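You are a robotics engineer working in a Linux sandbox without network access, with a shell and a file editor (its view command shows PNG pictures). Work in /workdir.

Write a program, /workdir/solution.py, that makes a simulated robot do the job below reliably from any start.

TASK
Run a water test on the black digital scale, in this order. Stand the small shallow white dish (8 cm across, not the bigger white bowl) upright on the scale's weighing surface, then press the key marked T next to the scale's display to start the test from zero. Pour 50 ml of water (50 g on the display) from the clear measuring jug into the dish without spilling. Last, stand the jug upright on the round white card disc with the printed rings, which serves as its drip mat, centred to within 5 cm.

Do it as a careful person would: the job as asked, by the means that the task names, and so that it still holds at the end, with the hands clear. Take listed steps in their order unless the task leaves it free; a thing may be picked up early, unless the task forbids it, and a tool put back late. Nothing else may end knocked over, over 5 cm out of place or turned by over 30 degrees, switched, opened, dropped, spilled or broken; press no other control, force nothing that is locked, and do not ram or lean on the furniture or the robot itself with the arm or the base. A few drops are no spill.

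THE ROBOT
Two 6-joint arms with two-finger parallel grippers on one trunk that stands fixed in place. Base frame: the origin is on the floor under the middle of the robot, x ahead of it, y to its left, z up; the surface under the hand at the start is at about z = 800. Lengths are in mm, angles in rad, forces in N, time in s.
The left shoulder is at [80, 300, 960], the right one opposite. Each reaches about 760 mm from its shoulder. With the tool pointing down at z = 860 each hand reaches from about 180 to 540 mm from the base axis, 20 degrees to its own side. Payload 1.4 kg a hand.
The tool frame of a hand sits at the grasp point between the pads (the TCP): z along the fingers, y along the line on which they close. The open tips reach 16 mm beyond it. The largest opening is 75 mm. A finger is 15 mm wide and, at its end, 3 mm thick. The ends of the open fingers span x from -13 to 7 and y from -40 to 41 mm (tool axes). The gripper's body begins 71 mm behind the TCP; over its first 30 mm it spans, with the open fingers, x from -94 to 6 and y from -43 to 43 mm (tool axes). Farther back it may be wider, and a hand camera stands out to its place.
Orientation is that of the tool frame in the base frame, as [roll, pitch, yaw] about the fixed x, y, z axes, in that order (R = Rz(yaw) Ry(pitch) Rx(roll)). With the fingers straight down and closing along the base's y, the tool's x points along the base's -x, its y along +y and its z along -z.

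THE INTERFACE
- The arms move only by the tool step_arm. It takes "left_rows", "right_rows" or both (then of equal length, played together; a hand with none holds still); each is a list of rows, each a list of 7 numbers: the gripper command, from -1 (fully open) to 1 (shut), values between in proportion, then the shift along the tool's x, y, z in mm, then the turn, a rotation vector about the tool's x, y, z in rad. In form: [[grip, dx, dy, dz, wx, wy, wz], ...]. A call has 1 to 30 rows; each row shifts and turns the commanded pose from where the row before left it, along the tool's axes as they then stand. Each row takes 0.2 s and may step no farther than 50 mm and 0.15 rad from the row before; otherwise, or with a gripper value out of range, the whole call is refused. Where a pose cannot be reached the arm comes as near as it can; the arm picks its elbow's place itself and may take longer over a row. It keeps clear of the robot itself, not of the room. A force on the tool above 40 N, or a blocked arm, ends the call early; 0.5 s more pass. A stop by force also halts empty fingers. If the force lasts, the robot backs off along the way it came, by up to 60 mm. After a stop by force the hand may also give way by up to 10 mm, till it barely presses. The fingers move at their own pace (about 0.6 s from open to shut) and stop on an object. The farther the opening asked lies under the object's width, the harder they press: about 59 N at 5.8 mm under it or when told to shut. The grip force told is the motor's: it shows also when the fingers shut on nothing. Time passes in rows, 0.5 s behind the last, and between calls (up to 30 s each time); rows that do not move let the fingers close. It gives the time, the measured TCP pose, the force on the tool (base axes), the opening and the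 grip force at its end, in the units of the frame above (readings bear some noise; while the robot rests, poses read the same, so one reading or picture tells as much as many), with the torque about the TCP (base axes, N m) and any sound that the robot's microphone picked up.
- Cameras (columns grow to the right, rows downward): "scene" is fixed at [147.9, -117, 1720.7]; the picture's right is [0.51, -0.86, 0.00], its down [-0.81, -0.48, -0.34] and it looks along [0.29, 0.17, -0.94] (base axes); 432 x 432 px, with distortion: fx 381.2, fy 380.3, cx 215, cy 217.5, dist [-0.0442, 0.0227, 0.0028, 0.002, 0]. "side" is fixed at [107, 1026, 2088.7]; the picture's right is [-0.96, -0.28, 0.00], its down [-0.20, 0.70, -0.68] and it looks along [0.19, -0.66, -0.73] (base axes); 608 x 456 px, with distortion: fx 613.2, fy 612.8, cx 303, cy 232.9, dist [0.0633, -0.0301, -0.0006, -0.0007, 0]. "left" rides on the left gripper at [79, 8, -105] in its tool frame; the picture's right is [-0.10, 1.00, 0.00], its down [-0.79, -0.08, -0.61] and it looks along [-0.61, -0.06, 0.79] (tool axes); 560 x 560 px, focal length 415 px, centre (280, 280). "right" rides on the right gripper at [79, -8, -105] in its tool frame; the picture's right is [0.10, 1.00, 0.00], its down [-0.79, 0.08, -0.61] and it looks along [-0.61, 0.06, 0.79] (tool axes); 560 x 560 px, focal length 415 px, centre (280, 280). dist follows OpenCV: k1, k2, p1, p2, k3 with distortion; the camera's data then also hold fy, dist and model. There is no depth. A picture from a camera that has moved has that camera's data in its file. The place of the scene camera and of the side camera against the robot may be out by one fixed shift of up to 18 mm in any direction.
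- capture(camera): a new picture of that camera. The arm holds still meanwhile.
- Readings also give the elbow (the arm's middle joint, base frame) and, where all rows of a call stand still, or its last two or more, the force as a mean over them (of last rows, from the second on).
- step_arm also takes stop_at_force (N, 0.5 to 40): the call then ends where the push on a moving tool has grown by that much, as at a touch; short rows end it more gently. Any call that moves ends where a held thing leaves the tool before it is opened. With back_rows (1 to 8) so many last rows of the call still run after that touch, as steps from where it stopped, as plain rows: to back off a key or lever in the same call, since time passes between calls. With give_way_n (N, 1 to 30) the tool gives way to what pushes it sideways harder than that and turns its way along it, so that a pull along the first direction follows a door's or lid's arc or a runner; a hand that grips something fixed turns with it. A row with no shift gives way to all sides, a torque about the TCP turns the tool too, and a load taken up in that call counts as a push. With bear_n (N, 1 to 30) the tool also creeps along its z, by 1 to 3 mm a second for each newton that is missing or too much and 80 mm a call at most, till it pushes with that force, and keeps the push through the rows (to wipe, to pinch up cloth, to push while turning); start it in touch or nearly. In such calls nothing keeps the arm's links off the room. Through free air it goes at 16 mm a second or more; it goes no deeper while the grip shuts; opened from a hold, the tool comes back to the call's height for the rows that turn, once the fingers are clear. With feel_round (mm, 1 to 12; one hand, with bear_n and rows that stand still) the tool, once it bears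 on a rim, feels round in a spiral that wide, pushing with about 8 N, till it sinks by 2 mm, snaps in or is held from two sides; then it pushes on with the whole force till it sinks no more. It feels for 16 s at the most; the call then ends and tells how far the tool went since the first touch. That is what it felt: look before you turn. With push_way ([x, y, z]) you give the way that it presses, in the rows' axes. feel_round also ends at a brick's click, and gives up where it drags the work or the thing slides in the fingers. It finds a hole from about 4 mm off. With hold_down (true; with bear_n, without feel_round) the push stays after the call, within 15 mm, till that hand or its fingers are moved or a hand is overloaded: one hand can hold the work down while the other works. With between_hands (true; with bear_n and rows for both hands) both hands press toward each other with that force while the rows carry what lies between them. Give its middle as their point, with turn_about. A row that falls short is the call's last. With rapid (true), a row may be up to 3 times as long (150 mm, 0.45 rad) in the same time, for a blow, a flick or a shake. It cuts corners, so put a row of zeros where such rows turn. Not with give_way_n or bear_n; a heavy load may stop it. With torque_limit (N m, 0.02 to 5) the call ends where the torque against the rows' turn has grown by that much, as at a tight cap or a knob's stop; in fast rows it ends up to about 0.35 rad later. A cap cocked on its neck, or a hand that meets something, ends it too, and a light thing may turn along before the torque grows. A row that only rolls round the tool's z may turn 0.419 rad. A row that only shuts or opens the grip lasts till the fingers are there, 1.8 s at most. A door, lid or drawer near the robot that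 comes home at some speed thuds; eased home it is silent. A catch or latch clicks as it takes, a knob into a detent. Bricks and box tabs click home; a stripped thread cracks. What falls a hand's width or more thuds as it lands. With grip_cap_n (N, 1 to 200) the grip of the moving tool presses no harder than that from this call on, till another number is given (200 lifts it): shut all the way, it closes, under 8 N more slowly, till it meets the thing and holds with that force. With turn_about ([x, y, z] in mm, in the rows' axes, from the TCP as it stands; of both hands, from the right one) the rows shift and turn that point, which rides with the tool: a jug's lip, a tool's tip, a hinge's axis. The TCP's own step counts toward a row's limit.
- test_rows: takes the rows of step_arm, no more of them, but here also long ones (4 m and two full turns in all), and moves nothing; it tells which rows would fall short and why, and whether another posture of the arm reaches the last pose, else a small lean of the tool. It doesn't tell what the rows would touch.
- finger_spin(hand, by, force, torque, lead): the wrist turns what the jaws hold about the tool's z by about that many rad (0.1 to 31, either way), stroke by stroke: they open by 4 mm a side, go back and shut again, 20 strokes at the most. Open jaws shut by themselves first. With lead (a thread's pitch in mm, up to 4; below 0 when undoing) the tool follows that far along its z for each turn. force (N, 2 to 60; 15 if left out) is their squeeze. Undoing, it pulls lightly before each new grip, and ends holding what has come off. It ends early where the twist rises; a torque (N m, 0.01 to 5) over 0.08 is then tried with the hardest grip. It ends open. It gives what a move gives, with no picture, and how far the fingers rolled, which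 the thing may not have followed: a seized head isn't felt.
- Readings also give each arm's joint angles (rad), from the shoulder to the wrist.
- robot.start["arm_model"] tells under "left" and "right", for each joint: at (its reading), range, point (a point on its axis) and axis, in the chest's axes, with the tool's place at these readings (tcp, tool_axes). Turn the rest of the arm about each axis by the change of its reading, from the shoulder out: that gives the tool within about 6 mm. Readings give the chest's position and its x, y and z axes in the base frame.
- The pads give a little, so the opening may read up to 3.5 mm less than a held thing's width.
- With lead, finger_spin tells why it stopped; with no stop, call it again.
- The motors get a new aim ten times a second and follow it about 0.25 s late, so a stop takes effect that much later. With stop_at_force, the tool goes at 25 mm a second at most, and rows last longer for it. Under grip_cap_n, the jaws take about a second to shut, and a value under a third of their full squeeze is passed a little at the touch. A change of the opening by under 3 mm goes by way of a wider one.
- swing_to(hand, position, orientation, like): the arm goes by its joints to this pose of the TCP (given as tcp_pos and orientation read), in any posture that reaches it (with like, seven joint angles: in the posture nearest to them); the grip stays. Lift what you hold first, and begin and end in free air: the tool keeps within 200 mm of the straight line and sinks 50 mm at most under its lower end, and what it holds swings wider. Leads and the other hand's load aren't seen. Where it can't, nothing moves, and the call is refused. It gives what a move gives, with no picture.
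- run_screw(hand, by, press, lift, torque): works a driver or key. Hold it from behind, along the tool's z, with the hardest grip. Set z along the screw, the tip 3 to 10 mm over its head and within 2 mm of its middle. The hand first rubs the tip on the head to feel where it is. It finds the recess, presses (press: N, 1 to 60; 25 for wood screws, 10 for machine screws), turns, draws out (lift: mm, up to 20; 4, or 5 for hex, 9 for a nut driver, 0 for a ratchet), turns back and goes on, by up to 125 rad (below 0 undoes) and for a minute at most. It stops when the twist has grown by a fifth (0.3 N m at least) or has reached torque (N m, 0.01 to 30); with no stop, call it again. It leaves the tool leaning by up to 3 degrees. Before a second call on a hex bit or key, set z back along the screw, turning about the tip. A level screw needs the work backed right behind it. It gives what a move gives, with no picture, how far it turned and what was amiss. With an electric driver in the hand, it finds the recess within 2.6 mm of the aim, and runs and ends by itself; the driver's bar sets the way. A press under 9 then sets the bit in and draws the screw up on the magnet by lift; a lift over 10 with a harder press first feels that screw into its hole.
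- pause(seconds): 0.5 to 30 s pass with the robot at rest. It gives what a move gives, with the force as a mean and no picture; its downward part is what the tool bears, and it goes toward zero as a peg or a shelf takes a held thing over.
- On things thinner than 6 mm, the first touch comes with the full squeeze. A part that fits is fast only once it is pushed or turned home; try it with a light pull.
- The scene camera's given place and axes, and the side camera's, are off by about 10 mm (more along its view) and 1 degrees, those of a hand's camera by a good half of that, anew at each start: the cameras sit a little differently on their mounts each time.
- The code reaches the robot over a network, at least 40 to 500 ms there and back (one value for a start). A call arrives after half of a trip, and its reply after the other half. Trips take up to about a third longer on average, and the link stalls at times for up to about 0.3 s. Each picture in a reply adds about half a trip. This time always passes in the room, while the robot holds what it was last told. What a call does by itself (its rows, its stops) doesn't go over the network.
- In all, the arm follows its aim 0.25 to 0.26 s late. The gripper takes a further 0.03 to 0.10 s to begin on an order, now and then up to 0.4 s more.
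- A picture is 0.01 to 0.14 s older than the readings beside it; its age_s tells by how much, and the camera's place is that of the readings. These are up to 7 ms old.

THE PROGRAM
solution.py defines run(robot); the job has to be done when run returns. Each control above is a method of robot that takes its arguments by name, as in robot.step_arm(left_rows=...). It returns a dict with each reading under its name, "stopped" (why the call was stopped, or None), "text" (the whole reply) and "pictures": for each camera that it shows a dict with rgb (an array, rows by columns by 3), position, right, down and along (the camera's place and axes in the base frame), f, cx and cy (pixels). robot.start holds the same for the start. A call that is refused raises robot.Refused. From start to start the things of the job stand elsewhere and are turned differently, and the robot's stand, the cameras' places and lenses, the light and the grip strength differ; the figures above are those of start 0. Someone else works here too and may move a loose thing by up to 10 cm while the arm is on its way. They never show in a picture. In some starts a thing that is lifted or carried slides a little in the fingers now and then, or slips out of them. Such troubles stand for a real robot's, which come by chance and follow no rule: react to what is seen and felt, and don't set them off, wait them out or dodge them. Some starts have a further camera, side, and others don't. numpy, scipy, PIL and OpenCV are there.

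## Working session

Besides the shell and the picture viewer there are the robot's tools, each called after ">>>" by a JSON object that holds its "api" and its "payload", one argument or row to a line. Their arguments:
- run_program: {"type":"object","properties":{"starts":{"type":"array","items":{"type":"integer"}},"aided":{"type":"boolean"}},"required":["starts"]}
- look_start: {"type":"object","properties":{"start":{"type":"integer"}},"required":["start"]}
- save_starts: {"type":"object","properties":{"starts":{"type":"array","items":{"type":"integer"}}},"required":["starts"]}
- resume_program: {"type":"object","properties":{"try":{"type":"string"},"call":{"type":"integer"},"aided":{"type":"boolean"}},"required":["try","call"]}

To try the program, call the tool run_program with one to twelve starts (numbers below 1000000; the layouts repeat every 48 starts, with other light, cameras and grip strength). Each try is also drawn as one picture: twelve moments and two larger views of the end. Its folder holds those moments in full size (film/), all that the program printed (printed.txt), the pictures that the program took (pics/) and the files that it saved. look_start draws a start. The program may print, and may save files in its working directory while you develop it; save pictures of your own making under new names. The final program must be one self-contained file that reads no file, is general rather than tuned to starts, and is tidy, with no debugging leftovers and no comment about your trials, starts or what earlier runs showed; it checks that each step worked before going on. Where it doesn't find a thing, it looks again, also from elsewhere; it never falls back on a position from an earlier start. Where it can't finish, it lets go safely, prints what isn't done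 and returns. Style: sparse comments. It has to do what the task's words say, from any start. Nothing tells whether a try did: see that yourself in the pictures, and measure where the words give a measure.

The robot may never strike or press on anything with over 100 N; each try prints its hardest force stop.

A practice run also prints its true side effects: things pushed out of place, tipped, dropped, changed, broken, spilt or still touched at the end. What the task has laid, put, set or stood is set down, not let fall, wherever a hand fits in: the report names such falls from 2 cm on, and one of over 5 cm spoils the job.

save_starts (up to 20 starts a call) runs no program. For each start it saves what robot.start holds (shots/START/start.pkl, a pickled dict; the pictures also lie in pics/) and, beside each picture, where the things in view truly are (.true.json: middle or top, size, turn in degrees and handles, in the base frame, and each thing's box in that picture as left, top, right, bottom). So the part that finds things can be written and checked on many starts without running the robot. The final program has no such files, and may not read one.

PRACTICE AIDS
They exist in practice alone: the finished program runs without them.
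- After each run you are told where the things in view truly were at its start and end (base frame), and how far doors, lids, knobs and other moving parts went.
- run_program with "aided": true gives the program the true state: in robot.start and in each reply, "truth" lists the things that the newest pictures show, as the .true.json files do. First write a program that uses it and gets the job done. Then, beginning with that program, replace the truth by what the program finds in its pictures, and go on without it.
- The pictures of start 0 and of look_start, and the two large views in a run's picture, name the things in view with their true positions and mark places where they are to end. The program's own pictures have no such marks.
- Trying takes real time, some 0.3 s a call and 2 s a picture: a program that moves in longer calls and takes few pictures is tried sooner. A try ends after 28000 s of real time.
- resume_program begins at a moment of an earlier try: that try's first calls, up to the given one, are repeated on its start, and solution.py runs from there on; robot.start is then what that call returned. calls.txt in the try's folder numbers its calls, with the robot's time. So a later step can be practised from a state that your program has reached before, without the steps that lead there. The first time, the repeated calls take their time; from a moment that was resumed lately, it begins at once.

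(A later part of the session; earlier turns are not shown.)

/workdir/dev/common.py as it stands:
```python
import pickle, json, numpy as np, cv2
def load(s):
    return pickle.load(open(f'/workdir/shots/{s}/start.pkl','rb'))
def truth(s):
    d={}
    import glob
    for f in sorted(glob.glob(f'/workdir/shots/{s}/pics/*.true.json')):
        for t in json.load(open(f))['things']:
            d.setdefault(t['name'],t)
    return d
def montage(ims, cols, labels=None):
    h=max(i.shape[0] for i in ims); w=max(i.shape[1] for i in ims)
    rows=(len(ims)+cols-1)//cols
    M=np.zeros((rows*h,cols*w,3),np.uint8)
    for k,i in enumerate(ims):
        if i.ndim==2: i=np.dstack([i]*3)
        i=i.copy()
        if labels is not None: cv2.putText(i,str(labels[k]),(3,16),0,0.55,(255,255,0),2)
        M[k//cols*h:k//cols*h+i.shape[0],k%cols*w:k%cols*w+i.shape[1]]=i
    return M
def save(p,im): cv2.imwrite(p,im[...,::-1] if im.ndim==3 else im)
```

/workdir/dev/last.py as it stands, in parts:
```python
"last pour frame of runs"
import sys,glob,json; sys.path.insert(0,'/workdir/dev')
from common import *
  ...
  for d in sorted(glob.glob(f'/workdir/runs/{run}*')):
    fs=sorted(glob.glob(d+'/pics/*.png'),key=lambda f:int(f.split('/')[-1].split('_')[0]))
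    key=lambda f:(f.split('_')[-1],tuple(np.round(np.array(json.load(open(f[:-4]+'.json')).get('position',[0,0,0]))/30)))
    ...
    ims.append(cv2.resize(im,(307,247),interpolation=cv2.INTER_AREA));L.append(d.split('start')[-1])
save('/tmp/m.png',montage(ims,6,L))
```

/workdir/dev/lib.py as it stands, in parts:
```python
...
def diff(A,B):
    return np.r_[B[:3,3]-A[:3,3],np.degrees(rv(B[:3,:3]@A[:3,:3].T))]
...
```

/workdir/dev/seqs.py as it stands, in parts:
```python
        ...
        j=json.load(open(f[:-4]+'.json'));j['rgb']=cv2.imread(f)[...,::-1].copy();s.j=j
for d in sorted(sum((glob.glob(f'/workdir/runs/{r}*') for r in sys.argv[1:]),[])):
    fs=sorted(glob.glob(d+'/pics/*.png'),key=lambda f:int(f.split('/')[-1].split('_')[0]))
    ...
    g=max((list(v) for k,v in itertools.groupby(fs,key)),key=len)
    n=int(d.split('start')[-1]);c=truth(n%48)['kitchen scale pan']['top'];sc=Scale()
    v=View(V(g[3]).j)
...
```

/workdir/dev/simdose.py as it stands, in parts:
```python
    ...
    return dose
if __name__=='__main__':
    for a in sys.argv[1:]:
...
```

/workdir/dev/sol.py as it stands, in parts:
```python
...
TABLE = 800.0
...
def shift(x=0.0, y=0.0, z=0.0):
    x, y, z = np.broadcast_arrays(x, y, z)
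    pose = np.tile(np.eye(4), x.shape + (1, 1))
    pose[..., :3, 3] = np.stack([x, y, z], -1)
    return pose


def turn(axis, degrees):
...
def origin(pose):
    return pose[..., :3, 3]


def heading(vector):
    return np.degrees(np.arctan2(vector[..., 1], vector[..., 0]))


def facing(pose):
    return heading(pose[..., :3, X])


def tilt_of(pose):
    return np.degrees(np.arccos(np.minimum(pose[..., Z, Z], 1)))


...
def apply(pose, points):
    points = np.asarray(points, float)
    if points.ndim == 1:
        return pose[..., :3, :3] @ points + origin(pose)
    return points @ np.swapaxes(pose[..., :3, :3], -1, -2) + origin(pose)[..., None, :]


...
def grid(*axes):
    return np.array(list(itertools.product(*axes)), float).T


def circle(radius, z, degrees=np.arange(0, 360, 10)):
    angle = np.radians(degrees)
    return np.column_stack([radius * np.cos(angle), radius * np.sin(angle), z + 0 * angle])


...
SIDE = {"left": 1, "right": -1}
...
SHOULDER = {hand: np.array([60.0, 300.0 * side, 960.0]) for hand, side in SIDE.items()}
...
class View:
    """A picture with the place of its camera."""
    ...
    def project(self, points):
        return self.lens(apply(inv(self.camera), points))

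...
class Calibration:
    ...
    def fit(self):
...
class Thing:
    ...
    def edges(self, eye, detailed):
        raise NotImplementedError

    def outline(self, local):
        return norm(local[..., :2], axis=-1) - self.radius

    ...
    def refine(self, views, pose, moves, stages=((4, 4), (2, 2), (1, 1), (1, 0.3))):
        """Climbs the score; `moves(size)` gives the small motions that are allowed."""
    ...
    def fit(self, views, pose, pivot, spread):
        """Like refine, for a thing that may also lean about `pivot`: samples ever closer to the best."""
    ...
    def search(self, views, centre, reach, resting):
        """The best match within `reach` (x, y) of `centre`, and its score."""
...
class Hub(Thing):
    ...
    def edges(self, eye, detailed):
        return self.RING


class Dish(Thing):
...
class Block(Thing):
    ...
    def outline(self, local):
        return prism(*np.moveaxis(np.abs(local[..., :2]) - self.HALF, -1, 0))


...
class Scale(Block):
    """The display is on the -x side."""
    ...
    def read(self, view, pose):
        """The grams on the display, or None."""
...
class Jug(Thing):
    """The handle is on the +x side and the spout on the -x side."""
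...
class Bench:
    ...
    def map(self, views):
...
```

```bash
cd /workdir && grep -n "^class View" -A62 dev/sol.py; grep -n "^class Thing" -A92 dev/sol.py; grep -n "def confirm" -A22 dev/sol.py;  grep -n "def settle" -A22 dev/sol.py; grep -n "def follow" -A48 dev/sol.py
```

```text
396:class View:
397-    """A picture with the place of its camera."""
398-
399-    def __init__(self, picture, arm=None):
400-        self.rgb, self.arm = np.asarray(picture["rgb"], np.float32), arm
401-        self.focal = np.array([picture["f"], picture.get("fy", picture["f"])])
402-        self.centre = np.array([picture["cx"], picture["cy"]])
403-        self.distortion = picture.get("dist")
404-        self.given = camera_pose(*(picture[name] for name in ("position", "right", "down", "along")))
405-        self.free = np.ones(self.rgb.shape[:2], np.uint8)
406-        if arm:
407-            self.joints = arm.joints - arm.offset
408-            self.free = finger_mask(arm.mount, arm.gap, self.lens, self.free.shape)
409-        self.slopes = {}
410-
411-    @property
412-    def camera(self):
413-        if not self.arm:
414-            return self.given
415-        return forward(self.arm.shoulder, self.joints + self.arm.offset) @ self.arm.mount
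416-
417-    def lens(self, local):
418-        flat = local[..., :2] / np.maximum(local[..., 2:], 1.0)
419-        if self.distortion is not None:
420-            k1, k2, p1, p2, k3 = self.distortion
421-            x, y = flat[..., :1], flat[..., 1:]
422-            r = np.minimum(x * x + y * y, 1.0)
423-            flat = flat * (1 + r * (k1 + r * (k2 + r * k3))) + np.concatenate(
424-                [2 * p1 * x * y + p2 * (r + 2 * x * x), 2 * p2 * x * y + p1 * (r + 2 * y * y)], -1)
425-        return np.clip(flat * self.focal + self.centre, -5000, 5000)
426-
427-    def project(self, points):
428-        return self.lens(apply(inv(self.camera), points))
429-
430-    def colours(self, points):
431-        """Colours at points in the room, and whether the picture shows them."""
432-        pixels = self.project(points)
433-        return sample(self.rgb, pixels), sample(self.free, pixels) > 0
434-
435-    def slope(self, mix, blur):
436-        """Gradient of a mix of the log colours, squashed so that any clear edge is near 1."""
437-        if (mix, blur) not in self.slopes:
438-            image = np.log(cv2.GaussianBlur(self.rgb, (0, 0), blur) + 12) @ np.float32(mix)
439-            slope = np.dstack(np.gradient(image)[::-1]) * np.float32(2.5 * blur)
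440-            self.slopes[mix, blur] = slope / (norm(slope, axis=-1, keepdims=True) + np.float32(0.08))
441-        return self.slopes[mix, blur]
442-
443-
444-def wooden(colours):
445-    red, green, blue = np.moveaxis(colours, -1, 0)
446-    return (red > 1.22 * blue) & (red > green) & (green > blue) & (red > 50)
447-
448-
449-def bare_wood(view, points):
450-    """Which points of a sheet show the bench's own colour in this view."""
451-    colours, shown = view.colours(points)
452-    if view.arm:
453-        shown &= norm(points - origin(view.camera), axis=-1) < 700
454-    typical = shown & wooden(colours)
455-    if not typical.any():
456-        return typical
457-    logs = np.log(cv2.GaussianBlur(colours, (0, 0), 0.7) + 8)
458-    red, green, blue = np.moveaxis(logs - np.median(logs[typical], axis=0), -1, 0)
613:class Thing:
614-    """Something with a known outline. Its pose has the origin under its middle."""
615-
616-    mix, turns = PALE, [0]
617-    name = height = radius = foot = least = None  # least: the score that counts as seen
618-
619-    def __init__(self):
620-        self.pose = None
621-
622-    def edges(self, eye, detailed):
623-        raise NotImplementedError
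624-
625-    def outline(self, local):
626-        return norm(local[..., :2], axis=-1) - self.radius
627-
628-    def distance(self, points):
629-        local = apply(inv(self.pose), points)
630-        return prism(self.outline(local), local[..., 2] - self.height)
631-
632-    def hull(self):
633-        angles = np.arange(0, 360, 30)
634-        return np.vstack([circle(self.foot, 0, angles), circle(self.radius, self.height, angles)])
635-
636-    def bottom(self, pose):
637-        return apply(pose, self.hull())[:, Z].min()
638-
639-    def evidence(self, view, poses, blur_mm, detailed):
640-        """Summed edge response and the number of edge points in sight, for each pose."""
641-        camera = view.camera
642-        edges = self.edges(apply(inv(poses), origin(camera)), detailed)
643-        local = apply(inv(camera) @ poses, edges.reshape(*edges.shape[:-3], -1, 3))
644-        point, ahead, inside = np.moveaxis(view.lens(local).reshape(len(poses), -1, 3, 2), 2, 0)
645-        normal = (ahead - point)[..., ::-1] * [1, -1]
646-        normal *= (np.sign(np.sum(normal * (inside - point), -1)) / (norm(normal, axis=-1) + 1e-9))[..., None]
647-        pixels = blur_mm * view.focal[0] / np.median(norm(local[:, 0], axis=-1))
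648-        slope = view.slope(self.mix, 2 ** (np.clip(round(2 * np.log2(pixels)), 0, 7) / 2))
649-        shown = sample(view.free, point) > 0
650-        return np.sum(np.sum(sample(slope, point) * normal, -1) * shown, -1), shown.sum(-1), point.shape[1]
651-
652-    def score(self, views, poses, blur_mm, detailed=True):
653-        total, shown, count = np.zeros(len(poses)), np.zeros(len(poses)), 1
654-        for view in views:
655-            pixels = view.project(apply(poses, (0, 0, self.height / 2)))
656-            near = np.flatnonzero(np.all(np.abs(pixels - view.centre) < view.centre + 80, -1))
657-            for part in np.array_split(near, len(near) // 1500 + 1) if len(near) else []:
658-                response, seen, count = self.evidence(view, poses[part], blur_mm, detailed)
659-                total[part] += response
660-                shown[part] += seen
661-        return total / np.maximum(shown, 0.7 * count)
662-
663-    def refine(self, views, pose, moves, stages=((4, 4), (2, 2), (1, 1), (1, 0.3))):
664-        """Climbs the score; `moves(size)` gives the small motions that are allowed."""
665-        for blur_mm, size in stages:
666-            for _ in range(10):
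667-                poses = pose @ moves(size)
668-                scores = self.score(views, poses, blur_mm)
669-                pose = poses[np.argmax(scores)]
670-                if np.argmax(scores) == 0:
671-                    break
672-        return pose, (scores.max() + self.score(views, pose[None], 2.5, False)[0]) / 2
673-
674-    def fit(self, views, pose, pivot, spread):
675-        """Like refine, for a thing that may also lean about `pivot`: samples ever closer to the best."""
676-        random, mean, cover = np.random.default_rng(0), np.zeros(6), np.eye(6)
677-        for blur_mm in (4, 4, 3, 3, 2, 2, 2, 1.4, 1.4, 1, 1, 1):
678-            steps = random.multivariate_normal(mean, cover, 240)
679-            poses = pose @ shift(*pivot) @ twist(steps * spread) @ shift(*-pivot)
680-            scores = self.score(views, poses, blur_mm)
681-            best = np.argsort(0.004 * np.sum(steps ** 2, 1) - scores)[:36]
682-            mean, cover = steps[best].mean(0), 0.7 * np.cov(steps[best].T) + 0.3 * cover
683-        return poses[best[0]], scores[best[0]]
684-
685-    def slides(self, size):
686-        x, y, yaw = grid(*[(0, -size, size)] * 2, (0, -size, size) if len(self.turns) > 1 else (0,))
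687-        return shift(x, y) @ turn(Z, 0.8 * yaw)
688-
689-    def orient(self, views, pose):
690-        return pose
691-
692-    def doubt(self, views, pose):
693-        return 0.0
694-
695-    def search(self, views, centre, reach, resting):
696-        """The best match within `reach` (x, y) of `centre`, and its score."""
697-        poses = resting(self, *grid(*(np.arange(-r, r + 1, 8) + c for r, c in zip(reach, centre)), self.turns))
698-        scores, found = self.score(views, poses, 5, False), []
699-        for _ in range(4):
700-            pose = poses[np.argmax(scores)]
701-            scores[norm(origin(poses) - origin(pose), axis=-1) < 25] = -1
702-            pose, score = self.refine(views, self.orient(views, pose), self.slides)
703-            if tilt_of(pose) > 1:
704-                pose = self.fit(views, pose, np.array([0, 0, self.height / 2]), np.array([6, 6, 2, 4, 4, 3]))[0]
705-                pose, score = self.refine(views, self.orient(views, pose), self.slides)
1074:    def confirm(self, arm, thing, expected, tolerance):
1075-        """Checks from where the hand is that a thing has stayed; returns its pose as seen."""
1076-        pose, score = thing.refine([arm.look(rest=0)], expected, thing.slides)
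1077-        if score < thing.least - 0.1 or norm(origin(pose) - origin(expected)) > tolerance:
1078-            raise Failure(f"the {thing.name} is not where it was")
1079-        return pose
1080-
1081-    def approach(self, grip):
1082-        """Tool poses in the thing's frame: two places to look from, then the grip."""
1083-        if np.all(grip[..., 2, 2] < -0.5):
1084-            return [grip @ shift(z=-125), grip @ shift(z=-55), grip]
1085-        back = -np.sign(grip[Y, Z])
1086-        return [shift(y=70 * back, z=100) @ grip @ turn(Y, 25), shift(y=45 * back) @ grip, grip]
1087-
1088-    def rate_grip(self, arm, thing, poses, grips):
1089-        tools = np.stack([poses @ stage for stage in (*self.approach(grips), shift(z=22) @ grips)])
1090-        skip = [thing, self.disc] + [self.scale] * bool(np.all(poses[..., Z, 3] > TABLE + Scale.height - 2))
1091-        return merit(arm.room(tools).min(0), self.clearance(arm, tools, skip, thing.opening).min(0))
1092-
1093-    def grasp(self, arm, thing, grip, watcher):
1094-        """Closes in by stages, and backs out if the watcher's camera misses the thing at any of them."""
1095-        far, near, _ = self.approach(grip)
1096-        arm.opening = thing.opening
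347:    def settle(self, tolerance=1.5, tries=4):
348-        for _ in range(tries):
349-            if norm(origin(self.pose) - origin(self.aim)) < tolerance:
350-                break
351-            self.correct()
352-            self.hold(1)
353-
354-    def look(self, rest=2):
355-        if rest:
356-            self.hold(rest)
357-        self.view = View(self.robot.capture(camera=self.hand)["pictures"][self.hand], self)
358-        return self.view
359-
360-    def raised(self, pose, height):
361-        """The pose at another height, leaning outward no more than the wrist needs."""
362-        outward = turn(Z, heading(origin(pose) - self.shoulder))
363-        options = outward @ turn(Y, -np.arange(0.0, 70.0, 2.0)) @ inv(outward) @ pose
364-        options[:, :3, 3] = *origin(pose)[:2], height
365-        return options[np.argmax(np.minimum(self.room(options), 4))]
366-
367-
368-# ---------------------------------------------------------------- pictures
369-
296:    def follow(self, poses, weights=None, **options):
297-        """Plays one row a pose; `weights` tells what the hand bears at each."""
298-        rows = []
299-        for pose, weight in zip(poses, [self.weight] * len(poses) if weights is None else weights):
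300-            command = self.command(pose, weight)
301-            stations = np.array([self.sent, *straight([self.sent, command], 48, 8.3)])
302-            for step in inv(stations[:-1]) @ stations[1:]:
303-                rows.append([1 - 2 * self.opening / FULL_GAP, *origin(step).tolist(), *rotvec(step).tolist()])
304-            self.sent, self.aim, self.weight = command, pose, weight
305-        for first in range(0, len(rows), ROWS):
306-            self.reply = self.robot.step_arm(**{self.hand + "_rows": rows[first:first + ROWS]}, **options)
307-            stopped = self.reply["stopped"]
308-            if stopped or "out of reach" in self.reply["text"]:
309-                self.recover(np.linspace(0, self.gap > 1.5, 9) if stopped else np.ones(1))
310-                break
311-        if self.held:
312-            self.held.pose = self.aim @ inv(self.grip)
313-        if stopped or norm(origin(self.aim) - origin(poses[-1])) > 25:
314-            raise Failure(f"the {self.hand} arm was stopped: {stopped or 'out of reach'}")
315-
316-    def recover(self, shares):
317-        """A stop or a short row resets the command; the tool hangs under it by one of these shares of the load."""
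318-        joints, weights = solve(SHOULDER[self.hand], self.reading())[0], self.weight * shares
319-        load = gravity_torque(chain(self.shoulder, joints), [(6, self.weight_at, 1)])
320-        commands = forward(SHOULDER[self.hand], joints - np.outer(weights, SOFTNESS * load))
321-        choice = np.argmin(np.abs(commands[:, 2, 3] - self.reading()[2, 3] - self.aim[2, 3] + self.pose[2, 3]))
322-        self.sent, self.weight, self.aim = commands[choice], weights[choice], self.pose
323-        self.wanted, self.trim, self.sense = self.joints - self.offset, np.zeros(6), np.zeros(6)
324-
325-    def hold(self, rows=2, **options):
326-        self.follow([self.aim] * rows, **options)
327-
328-    def set_opening(self, opening, rows=4, **options):
329-        self.opening = opening
330-        self.hold(rows, **options)
331-
332-    def line(self, *targets, pace=25.0, **options):
333-        self.follow(straight([self.aim, *targets], pace), **options)
334-
335-    def sweep(self, *stations):
336-        """Tool poses on the way through the stations, with the joints turning evenly."""
337-        poses = []
338-        for a, b in zip(stations, stations[1:]):
339-            start, end = self.solve(a), self.solve(b)
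340-            count = int(np.max(np.abs(end - start) / [4, 4, 4, 6, 6, 7])) + 1
341-            poses += list(forward(self.shoulder, np.linspace(start, end, count + 1)[1:]))
342-        return np.array(poses)
343-
344-    def correct(self):
```

```bash
cd /workdir/dev && cat > lipfit.py <<'E'
"where the lip is against the dish in the middle of a pour, from the watcher's picture"
import sys,glob,json,itertools,pickle; sys.path.insert(0,'/workdir/dev')
from common import *
from sol import *
from multiprocessing import Pool
def view(f):
    j=json.load(open(f[:-4]+'.json'));j['rgb']=cv2.imread(f)[...,::-1].copy();return View(j)
def one(d):
    fs=sorted(glob.glob(d+'/pics/*.png'),key=lambda f:int(f.split('/')[-1].split('_')[0]))
    key=lambda f:(f.split('_')[-1],tuple(np.round(np.array(json.load(open(f[:-4]+'.json')).get('position',[0,0,0]))/30)))
    g=max((list(v) for k,v in itertools.groupby(fs,key)),key=len)
    n=int(d.split('start')[-1]);c=truth(n%48)['kitchen scale pan']['top'];sc=Scale();dish=Dish();jug=Jug()
    v=view(g[3]);hand='right' if 'left' in g[3].split('/')[-1] else 'left'
    pose,score=sc.search([v],(c[0]-18,c[1]),(40,40),lambda t,x,y,yaw:shift(x,y,TABLE)@turn(Z,yaw))
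    pose,score=sc.fit([v],pose,np.zeros(3),np.array([6,6,8,2,2,1.]))
    seq=[]
    p=pose
    for f in g:
        u=view(f);p=sc.refine([u],p,sc.slides,[(.7,.3)])[0];seq.append(sc.read(u,p))
    ks=[k for k,s in enumerate(seq) if s and 15<s<46] or [len(g)-5]
    f=g[ks[len(ks)//2]];v=view(f)
    pose,score=sc.fit([v],pose,np.zeros(3),np.array([3,3,4,1,1,.5]))
    P=pose@shift(*Scale.PAN)@shift(*grid(range(-36,37,4),range(-36,37,4)))
    dp=P[np.argmax(dish.score([v],P,3,False))];dp,ds=dish.refine([v],dp,dish.slides)
    base=dp@turn(Z,-facing(dp))
    az0=heading(origin(dp)-SHOULDER[hand])-SIDE[hand]*45
    az,t,b,s,h=grid(az0+np.arange(-24,25,6),range(48,61,4),range(-20,31,10),range(-20,21,10),range(80,121,10))
    P=base@turn(Z,az+180)@shift(-b,s,h)@turn(Y,-t)@shift(*-Jug.LIP)
    S=jug.score([v],P,4);res=[]
    for k in np.argsort(-S)[:4]:
        res.append(jug.fit([v],P[k],Jug.LIP,np.array([6,6,6,3,3,3.])))
    jp,js=max(res,key=lambda r:r[1])
    L=inv(base)@jp;lip=apply(L,Jug.LIP);a=heading(L[:3,2]);lip=apply(turn(Z,-a),lip)
    roll=np.degrees(np.arcsin(L[2,1]))
    im=cv2.imread(f)[...,::-1].copy()
    for th,pp in ((jug,jp),(dish,dp),(sc,pose)):
        e=th.edges(apply(inv(pp[None]),origin(v.camera)),True);pts=v.project(apply(pp,e.reshape(-1,3,3)[:,0]))
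        for x,y in pts: cv2.circle(im,(int(x),int(y)),1,(255,0,0),-1)
    return n,f"{n} {hand} beyond {lip[0]:6.1f} side {lip[1]:6.1f} h {lip[2]:6.1f} tilt {tilt_of(L):5.1f} roll {roll:5.1f} az {a:6.1f} scores {score:.2f} {ds:.2f} {js:.2f} scaletilt {tilt_of(pose):.1f}",im[:380,60:500]
if __name__=='__main__':
    ds=sorted(sum((glob.glob(f'/workdir/runs/{r}*') for r in sys.argv[1:]),[]))
    with Pool(4) as p: R=p.map(one,ds)
    for r in R: print(r[1])
    save('/tmp/m.png',montage([cv2.resize(r[2],(308,266),interpolation=cv2.INTER_AREA) for r in R],6,[r[0] for r in R]))
E
nproc; time OMP_NUM_THREADS=1 python3 lipfit.py 062 069 070 071 072 073 075 076 077 078
```

```text
2
4121 right beyond    2.8 side    6.1 h   89.8 tilt  53.4 roll   2.5 az   74.2 scores 0.92 0.48 0.43 scaletilt 1.7
4122 right beyond    3.1 side   -1.7 h   80.2 tilt  55.6 roll  -0.7 az   73.3 scores 0.93 0.74 0.43 scaletilt 1.0
4123 right beyond   -0.4 side   -2.1 h   67.5 tilt  56.7 roll  -2.8 az   72.0 scores 0.93 0.69 0.40 scaletilt 0.7
4125 right beyond    2.5 side   -1.7 h   74.2 tilt  54.8 roll  -1.1 az   70.2 scores 0.91 0.69 0.39 scaletilt 2.1
5005 left beyond   17.2 side  -21.4 h   91.8 tilt  50.8 roll   7.4 az  -54.9 scores 0.90 0.53 0.37 scaletilt 1.7
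5024 right beyond   11.9 side    1.4 h   81.2 tilt  51.3 roll   2.6 az   68.2 scores 0.91 0.31 0.45 scaletilt 3.0
5031 left beyond    8.4 side   13.3 h   64.4 tilt  56.6 roll   3.3 az  -51.4 scores 0.93 0.74 0.42 scaletilt 0.3
5065 right beyond    3.4 side  -11.7 h   64.8 tilt  52.2 roll  -4.2 az   65.4 scores 0.91 0.73 0.32 scaletilt 2.9
5103 right beyond   31.2 side   13.5 h  100.8 tilt  48.1 roll   4.7 az   84.5 scores 0.93 0.65 0.33 scaletilt 2.3
5142 right beyond   41.4 side   -7.9 h   81.3 tilt  55.5 roll  -2.3 az   58.0 scores 0.91 0.60 0.24 scaletilt 2.1
5187 right beyond   18.4 side   11.4 h   71.7 tilt  48.2 roll  -0.2 az   87.6 scores 0.92 0.57 0.30 scaletilt 2.4
5236 right beyond    7.5 side  -19.1 h   73.2 tilt  57.2 roll   3.1 az   74.3 scores 0.91 0.63 0.25 scaletilt 0.8
5281 right beyond    9.2 side    0.6 h   66.8 tilt  54.1 roll   0.5 az   68.1 scores 0.93 0.52 0.35 scaletilt 2.2
5330 right beyond   11.3 side   17.9 h   70.3 tilt  54.9 roll -10.4 az   73.3 scores 0.91 0.57 0.39 scaletilt 1.5
5399 left beyond   10.7 side    3.3 h   80.1 tilt  54.0 roll   0.0 az  -50.0 scores 0.93 0.70 0.42 scaletilt 1.9
5446 left beyond    4.9 side   12.9 h   70.4 tilt  55.5 roll   3.1 az  -51.6 scores 0.92 0.71 0.43 scaletilt 0.3
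6240 right beyond    7.7 side   -6.7 h   65.4 tilt  53.0 roll  -1.4 az   58.8 scores 0.93 0.58 0.32 scaletilt 0.9
6293 right beyond    5.5 side  -19.5 h   61.4 tilt  52.9 roll   1.8 az   67.6 scores 0.92 0.63 0.33 scaletilt 0.3
6343 right beyond   11.1 side    0.9 h   72.7 tilt  50.3 roll  -4.3 az   58.0 scores 0.92 0.38 0.35 scaletilt 3.4
6392 right beyond   11.8 side   -2.0 h   69.7 tilt  52.7 roll   0.8 az   70.5 scores 0.93 0.57 0.35 scaletilt 0.2
6441 right beyond   13.1 side    8.4 h   67.9 tilt  57.8 roll  -1.4 az   72.8 scores 0.90 0.57 0.33 scaletilt 1.6
6490 right beyond    9.2 side   -8.2 h   69.5 tilt  56.1 roll  -1.2 az   65.6 scores 0.92 0.75 0.40 scaletilt 0.6
6539 right beyond   15.0 side    3.4 h   76.1 tilt  53.6 roll   2.5 az   80.1 scores 0.92 0.44 0.50 scaletilt 2.5
6588 right beyond   14.9 side   10.0 h   79.2 tilt  52.2 roll  -3.7 az   62.8 scores 0.91 0.42 0.38 scaletilt 3.0
7214 right beyond   17.4 side    2.7 h   94.3 tilt  57.8 roll  -0.3 az   96.5 scores 0.92 0.59 0.19 scaletilt 0.7
7264 left beyond   11.6 side    0.5 h   80.1 tilt  52.9 roll   0.4 az  -56.6 scores 0.92 0.54 0.44 scaletilt 2.7
7313 right beyond   13.3 side   -0.9 h   94.4 tilt  51.2 roll   0.8 az   60.3 scores 0.91 0.51 0.41 scaletilt 4.9
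7362 right beyond    3.0 side   -6.8 h   70.2 tilt  54.2 roll  -2.6 az   60.5 scores 0.93 0.75 0.35 scaletilt 0.4
7411 right beyond   17.1 side    8.9 h   74.1 tilt  54.1 roll   3.5 az   82.2 scores 0.92 0.62 0.29 scaletilt 0.2
7460 right beyond   12.7 side   25.9 h   72.4 tilt  54.5 roll -10.9 az   70.5 scores 0.92 0.42 0.43 scaletilt 1.7
7509 right beyond   32.1 side   24.6 h   80.4 tilt  54.7 roll   2.0 az   75.0 scores 0.93 0.46 0.29 scaletilt 2.8
7560 right beyond   12.6 side    6.8 h   70.8 tilt  54.6 roll  -1.6 az   63.4 scores 0.91 0.63 0.39 scaletilt 3.0
8042 right beyond    7.4 side   -4.3 h   65.5 tilt  54.6 roll  -2.1 az   61.7 scores 0.92 0.52 0.38 scaletilt 0.2
8091 right beyond   12.9 side    5.7 h   70.3 tilt  54.8 roll   0.6 az   81.3 scores 0.93 0.45 0.40 scaletilt 1.3
8140 right beyond   13.5 side    7.2 h   81.7 tilt  50.5 roll   3.7 az   69.1 scores 0.89 0.27 0.42 scaletilt 2.5
8189 right beyond   13.5 side    2.8 h   74.9 tilt  54.7 roll   0.5 az   66.3 scores 0.92 0.59 0.39 scaletilt 2.5
8238 right beyond   10.5 side    4.5 h   80.7 tilt  54.9 roll   3.4 az   75.9 scores 0.92 0.39 0.41 scaletilt 3.3
8287 right beyond   35.5 side   20.9 h   81.1 tilt  55.9 roll   4.1 az   85.3 scores 0.92 0.54 0.28 scaletilt 0.7
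8337 right beyond   10.2 side    5.8 h   69.2 tilt  54.1 roll  -0.2 az   76.0 scores 0.92 0.55 0.41 scaletilt 1.2
8386 right beyond   11.7 side    7.5 h   80.2 tilt  49.3 roll   0.9 az   67.6 scores 0.91 0.43 0.40 scaletilt 1.5
real	0m59.744s
user	1m51.356s
sys	0m2.470s
```

```bash
cd /workdir/dev && cat > wet.py <<'E'
"wet spots on the pan: size, place against the dish, and the frame in which they appear"
import sys,glob,json,itertools,pickle; sys.path.insert(0,'/workdir/dev')
from common import *
from sol import *
from multiprocessing import Pool
from lipfit import view
def one(d):
    fs=sorted(glob.glob(d+'/pics/*.png'),key=lambda f:int(f.split('/')[-1].split('_')[0]))
    calls=[l.split() for l in open(d+'/calls.txt')]
    caps=[(float(c[1]),calls[i-1][3][0]=='s') for i,c in enumerate(calls) if c[3].startswith('capture')]
    T=dict(zip(fs[len(fs)-len(caps):],caps))
    key=lambda f:(f.split('_')[-1],tuple(np.round(np.array(json.load(open(f[:-4]+'.json')).get('position',[0,0,0]))/30)))
    g=max((list(v) for k,v in itertools.groupby(fs,key)),key=len)
    n=int(d.split('start')[-1]);c=truth(n%48)['kitchen scale pan']['top'];sc=Scale();dish=Dish()
    v=view(g[3]);hand='right' if 'left' in g[3].split('/')[-1] else 'left'
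    pose,score=sc.search([v],(c[0]-18,c[1]),(40,40),lambda t,x,y,yaw:shift(x,y,TABLE)@turn(Z,yaw))
    P=pose@shift(*Scale.PAN)@shift(*grid(range(-36,37,4),range(-36,37,4)))
    dp=P[np.argmax(dish.score([v],P,3,False))];dp,ds=dish.refine([v],dp,dish.slides)
    az=heading(origin(dp)-SHOULDER[hand])-SIDE[hand]*45
    base=shift(*origin(dp))@turn(Z,az)
    xx,yy=np.meshgrid(np.arange(-130,130.),np.arange(-100,100.));pts=apply(base,np.dstack([xx,yy,0*xx]).reshape(-1,3))
    ok=(sc.outline(apply(inv(pose),pts))<-5).reshape(xx.shape)
    m=np.zeros((560,560),np.uint8)
    cv2.fillConvexPoly(m,cv2.convexHull(np.int32(v.project(apply(dp,np.vstack([circle(44,31),circle(30,0)]))))),1)
    cv2.fillConvexPoly(m,cv2.convexHull(np.int32(v.project(apply(pose,Scale.WINDOW[:,0])))),1)
    m=cv2.dilate(m,np.ones((5,5),np.uint8));px=np.float32(v.project(pts)).reshape(*xx.shape,2)
    ok&=cv2.remap(m,px[...,0],px[...,1],0,borderValue=1)==0
    seq=[];I=[];p=pose
    for f in g:
        u=view(f);p=sc.refine([u],p,sc.slides,[(.7,.3)])[0];seq.append(sc.read(u,p))
        I.append(cv2.GaussianBlur(cv2.remap(u.rgb.mean(-1),px[...,0],px[...,1],1),(0,0),1))
    I=np.array(I);k0=next((i for i,s in enumerate(seq) if s),1)
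    first=np.median(I[max(k0-6,0):k0-1],0);last=np.median(I[-3:],0);lvl=np.median(first[ok])
    wet=ok&(last-first>6)&(last<lvl+55)&(first<lvl+25)
    wet=cv2.morphologyEx(np.uint8(wet),cv2.MORPH_OPEN,np.ones((3,3),np.uint8))>0
    rel=(I-first)/np.maximum(last-first,1)
    on=len(I)-np.cumprod(rel[::-1]>.45,0).sum(0)
    area=lambda k,s:int((wet&(on==k)&(xx*s>0)).sum())
    out=[]
    for k in range(max(k0-1,0),len(g)):
        a,b=area(k,1),area(k,-1)
        out.append(('|' if T[g[k]][1] else '')+str(seq[k])+(f'<F{a}>' if a>25 else '')+(f'<B{b}>' if b>25 else ''))
    im=np.uint8(np.clip(np.dstack([last]*3)*1.6,0,255));e=wet&~(cv2.erode(np.uint8(wet),np.ones((3,3),np.uint8))>0);im[e]=(255,0,0)
    return n,f"{n} F{int((wet&(xx>0)).sum())} B{int((wet&(xx<=0)).sum())} dt {np.median(np.diff([T[f][0] for f in g[k0:]])):.1f}: "+' '.join(out),im
if __name__=='__main__':
    ds=sorted(sum((glob.glob(f'/workdir/runs/{r}*') for r in sys.argv[1:]),[]))
    with Pool(2) as p: R=p.map(one,ds)
    for r in R: print(r[1])
    save('/tmp/m.png',montage([r[2] for r in R],7,[r[0] for r in R]))
E
time OMP_NUM_THREADS=1 python3 wet.py 062 069 070 071 072 073 075 076 077 078
```

```text
4121 F75 B1427 dt 0.6: |0 |7 11 14 |22 24 27 |33 35 37<B162> |41<B1263> 44 46 |51 51 51
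4122 F0 B0 dt 0.6: |0 |10 12 15 |25 30 33 36 38 41 42 44 45 47 |50 50 50
4123 F86 B874 dt 0.8: |0 |2 5<B550> 8 |14<B258> 16 19 |28 33 38 41<F83> 44 |50 50 50
4125 F76 B0 dt 0.5: |0 |8 11 14 |22 24 26 |34<F60> 37 40 43 45 |50 50 50
5005 F176 B78 dt 0.1: |0 |6 7 8 8 10 10 10 11 |15 16 17 18 19 19 20 21 21 |26 27 28 28 29 30 30 31 31 |34<F43> 35 36 36 37 37 37 37 |40<B42> 41 42 42<F60> 43 44 44 45 45 46 46 47 |50 50<F32> 50
5024 F210 B289 dt 0.6: |0 |4 6 8<B242> |17 21 24 |34<F34> 36 38 40 41 43 44 44<F34> 45 45 46 46 47 47<F31> 48 48 49 |50 50 50<F35><B31>
5031 F17 B152 dt 0.6: |0 |2 3 4 |8 10 13 |22 27 30 34 36 39 41 43 44 45 46 47 47 48 48 49 |50 50 50
5065 F29 B25 dt 0.3: |0 |3 8 9 12 13 |20 21 23 24 |32 35 37 39 42 43 45 |50 50 50
5103 F0 B36 dt 0.3: |0 |11 12 13 15 |21 23 25 26 |34 36 38 39 41 42 43 44 45 46 47 |51 51 51
5142 F102 B0 dt 0.1: |0 |10 11 12 13 13 14 15 16<F32> |21 23 23 24 25 26 27 27 28 29 30 30 31 32 32 33 33 34 34 35 36 36 37 37 38 38 39 39 40 40 41 41 42 42 43 43 43 43 44 44 45 45 45 46 46 46 47 47 47 47 48 48 48 48 49 |50 50 50
5187 F0 B0 dt 0.3: |0 |9 10 12 13 14 |20 21 22 22 24 |30 33 35 37 39 40 42 44 |49 49 49
5236 F64 B24 dt 0.1: |0 |7 8 9 11 12 13 14 15 17 18 18 19 20 21 22 22 23 24 |28 29 30 31 31 32 32 33 33 34 34 35 35 35 |38<F26> 39 39 40 40 40 41 41 42 42 43 43 44 44 45 45 46 46 46 47 47 47 48 |50 50 50
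5281 F0 B0 dt 0.4: |0 |3 6 9 11 |18 20 21 |28 30 33 35 37 39 41 43 44 46 |50 50 50
5330 F0 B9 dt 0.7: |0 |3 8 11 |17 18 20 |28 34 38 43 |50 50 50
5399 F20 B99 dt 0.3: |0 |7<B65> 10 11 14 15 17 18 19 |25 26 28 29 31 32 33 34 35 35 |38 39 40 41 41 42 42 43 44 44 45 46 46 47 47 48 |50 50 50
5446 F0 B42 dt 0.6: |0 |2 5 8 |14 17 19 |26 28 30 |38 42 45 |51<B30> 51 51
6240 F0 B688 dt 0.2: |0 |2 4 5 7 8 9 10 10 |16 17 19 20 21 22 |27 28 30 30 32 32 33 34 35 36 36 37 38 39 40 40 41 42 43 43 44<B53> 45<B31> 45<B205> 46<B256> 47 47 48 |50 50 50
6293 F42 B135 dt 0.2: |0 |10 11 11 13 14 |20 22 24 26 28 30 31 33 35 36 38 39 40 41 42<B26> 44 45 46<B64> 47 |51 51 51
6343 F24 B0 dt 0.2: |0 |9 12 12 13 15 16 16 |23 24 26 28 29 31 32 33 34 35 35 36 37 38 38 39 40 40 41 41 42 42 43 43 44 44 45 45 46 46 47 47 47 48 |50 50 50
6392 F0 B0 dt 0.3: |0 |4 7 9 11 12 |18 19 21 23 |28 29 30 32 |36 36 37 37 |42 45 47 |54 54 54
6441 F96 B69 dt 0.5: |0 |3 7 9 |16 19 21 |28 30 32<B26> |38 42<F42> 45 |50<B26> 50 50
6490 F0 B0 dt 0.3: |0 |2 3 4 5 6 |10 12 12 14 15 |19 21 23 24 25 |28 30 31 32 33 34 35 36 36 |40 41 42 43 44 44 46 46 47 48 |50 50 50
6539 F71 B32 dt 0.3: |0 |4 7 8 10 11 13 |18 19 21 21 23 |27 27 28 29 30 |34 36 38 39 40 42 43 44 45 47 |50<B30> 50 50
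6588 F75 B20 dt 0.2: |0 |6 9 11 13 13 15 16 17 18 19 |25 26 27 28 29 30 |34 35 36 36 37 38 38 39 40 41 41 42 42 43 43 44 44 44 45 45 45 46 46 46 46 46 47 47 47 47 47 48 48 48 48 48 49 49 49 |50 50 50
7214 F26 B831 dt 0.4: |0 |7 10 13 |22 25 28 31 33 35<B55> 36 39 40 42 44 45 47<B99> |49<B623> 49 49
7264 F48 B0 dt 0.4: |0 |2 5 8 10 |18 21 23 25 |34 36 37 39 41 42 43 44 45 46 47 47 48 |49 49 49
7313 F0 B0 dt 1.5: |None |None |None None |None |None |None |None |None |None |None |None |None |None |None |None None None |None None None |None None None None None None |None None None
7362 F0 B162 dt 0.2: |0 |8<B109> 9 12 14 14 16 18 19 20 21 22 |28 29 30 31 32 33 34 34 35 36 36 37 38 39 39 40 40 41 42 42 43 43 44 44 45 45 46 46 46 47 47 48 |50 50 50
7411 F527 B1032 dt 0.2: |0 |4 7 11 11 13 15 |20 21 21 22 23 23 |27 29 30 31 33 34 34 36 37 38 39 40 41 43 44 44 45 46 |50<F525><B988> 50<B26> 50
7460 F0 B0 dt 0.5: |0 |12 15 17 |30 36 41 |51 51 51
7509 F0 B0 dt 0.1: |0 |2 3 6 8 8 10 None None |None 1 None 1 None 2 None None |None None 30 31 32 33 34 35 36 37 38 39 40 41 41 42 43 44 44 45 45 46 |49 49 49
7560 F0 B0 dt 0.4: |0 |3 4 6 |15 20 24 28 31 34 37 40 43 44 46 |50 50 50
8042 F30 B74 dt 0.2: |0 |6 8 10 10 12 13 |18 20 21 22 24 25 |34 35 37 39 41 43 |47 47 47 |47 |47 |47 |47 |48 |49 |50 50 50
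8091 F0 B0 dt 0.1: |0 |4 7 8 8 10 11 12 12 |19 20 21 22 23 23 24 25 |31 33 34 35 35 36 37 38 39 40 41 41 42 43 43 44 45 45 46 |49 49 49
8140 F545 B18 dt 0.7: |0 |2 4 6 |16 20 23<F69> |36<F427> 41 |53 53 53
8189 F701 B42 dt 0.3: |0 |9<F53> 12 15 17 |25 27 29 31 33 35 37<F48> 39<F65> 40<F37> 41<F91> 43<F203> 44 45<F75> 46 47 |51<F52> 51 51
8238 F15 B0 dt 0.1: |0 |3 4 6 6 7 9 10 10 |16 18 18 19 20 21 22 23 |29 30 32 33 34 35 38 39 40 41 42 43 |48 48 48
8287 F0 B52 dt 0.3: |0 |6 9 10 13 14 |22 23 25 27 29 30 32 32 34 35 35 36 37 37 38 39 40 41 41 42 43 43 43 44 44 44 44 45 45 45 45 46 46 46 46 47 47 47 47 48 48 48 48 48 49 49 49 49 50 |51 51 51
8337 F0 B14 dt 0.3: |0 |3 5 6 8 |16 18 20 23 |32 33 35 37 38 39 41 42 43 44 45 46 47 |51 51 51
8386 F30 B0 dt 0.5: |0 |10 13 16 |26 29 32 34 37 39 41 43 44 46 47 |50 50 50
numpy/_core/fromnumeric.py:3860: RuntimeWarning: Mean of empty slice.
  return _methods._mean(a, axis=axis, dtype=dtype,
numpy/_core/_methods.py:136: RuntimeWarning: invalid value encountered in divide
  ret = um.true_divide(

real	0m43.731s
user	1m22.947s
sys	0m1.481s
```

View /tmp/m.png

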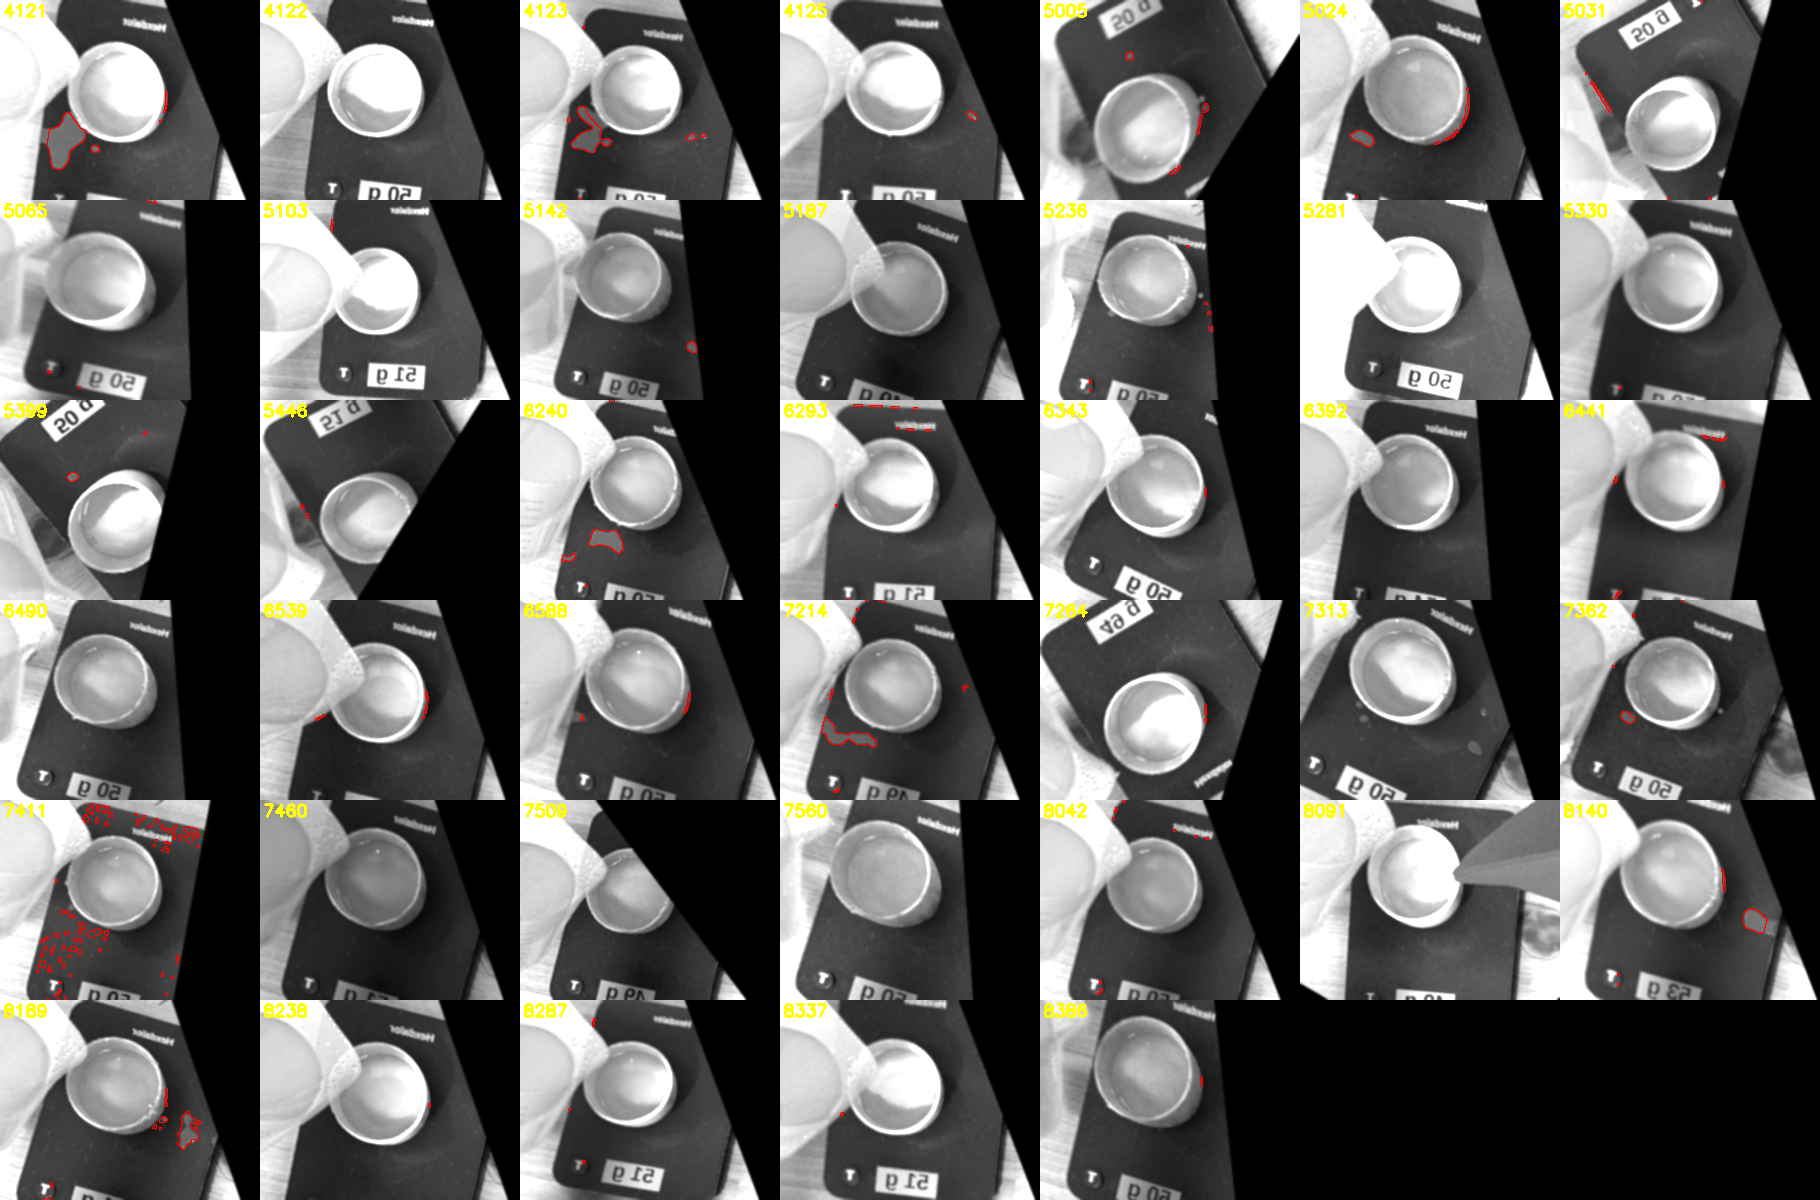

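```bash
cd /workdir/dev && cat > land.py <<'E'
"paths of the water, laid on the plane of the water in the dish"
import sys,glob,json,itertools,pickle; sys.path.insert(0,'/workdir/dev')
from common import *
from sol import *
from multiprocessing import Pool
from lipfit import view
def one(d):
    fs=sorted(glob.glob(d+'/pics/*.png'),key=lambda f:int(f.split('/')[-1].split('_')[0]))
    key=lambda f:(f.split('_')[-1],tuple(np.round(np.array(json.load(open(f[:-4]+'.json')).get('position',[0,0,0]))/30)))
    g=max((list(v) for k,v in itertools.groupby(fs,key)),key=len)
    n=int(d.split('start')[-1]);c=truth(n%48)['kitchen scale pan']['top'];sc=Scale();dish=Dish()
    v=view(g[3]);hand='right' if 'left' in g[3].split('/')[-1] else 'left'
    pose,score=sc.search([v],(c[0]-18,c[1]),(40,40),lambda t,x,y,yaw:shift(x,y,TABLE)@turn(Z,yaw))
    P=pose@shift(*Scale.PAN)@shift(*grid(range(-36,37,4),range(-36,37,4),range(-30,31,6)))
    dp=P[np.argmax(dish.score([v],P,3,False))];dp,ds=dish.refine([v],dp,lambda s:shift(*grid(*[(0,-s,s)]*3)))
    az=heading(origin(dp)-SHOULDER[hand])-SIDE[hand]*42
    base=shift(*origin(dp))@turn(Z,az)
    xx,yy=np.meshgrid(np.arange(-75,75.,.5),np.arange(-70,50.,.5));pts=apply(base,np.dstack([xx,-SIDE[hand]*yy,0*xx+12]).reshape(-1,3))
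    px=np.float32(v.project(pts)).reshape(*xx.shape,2)
    seq=[];I=[];p=pose
    for f in g:
        u=view(f);p=sc.refine([u],p,sc.slides,[(.7,.3)])[0];seq.append(sc.read(u,p))
        I.append(cv2.remap(np.log(u.rgb.mean(-1)+10),px[...,0],px[...,1],2))
    I=np.array([i for i,s in zip(I[:-3],seq) if s] or I);med=np.median(I,0)
    D=np.array([cv2.GaussianBlur(x,(0,0),1.2)-cv2.GaussianBlur(x,(0,0),6) for x in I-med])
    D=np.sqrt((D**2).mean(0));D=np.clip((D-np.median(D))/(np.percentile(D,99.5)-np.median(D)),0,1)
    b=np.exp(med);b=b/np.percentile(b,99)*130
    im=np.uint8(np.clip(np.dstack([b+255*D,b+120*D,b]),0,255))
    cv2.circle(im,(150,140),80,(0,255,0),1);cv2.drawMarker(im,(150,140),(0,255,0),0,12,1)
    return n,im
if __name__=='__main__':
    ds=sorted(sum((glob.glob(f'/workdir/runs/{r}*') for r in sys.argv[1:]),[]))
    with Pool(2) as p: R=p.map(one,ds)
    save('/tmp/m.png',montage([r[1] for r in R],6,[r[0] for r in R]))
E
time OMP_NUM_THREADS=1 python3 land.py 069 070 072 073 075 077 078 2>&1 | tail -3
```

```text
real	0m42.354s
user	1m13.040s
sys	0m1.084s
```

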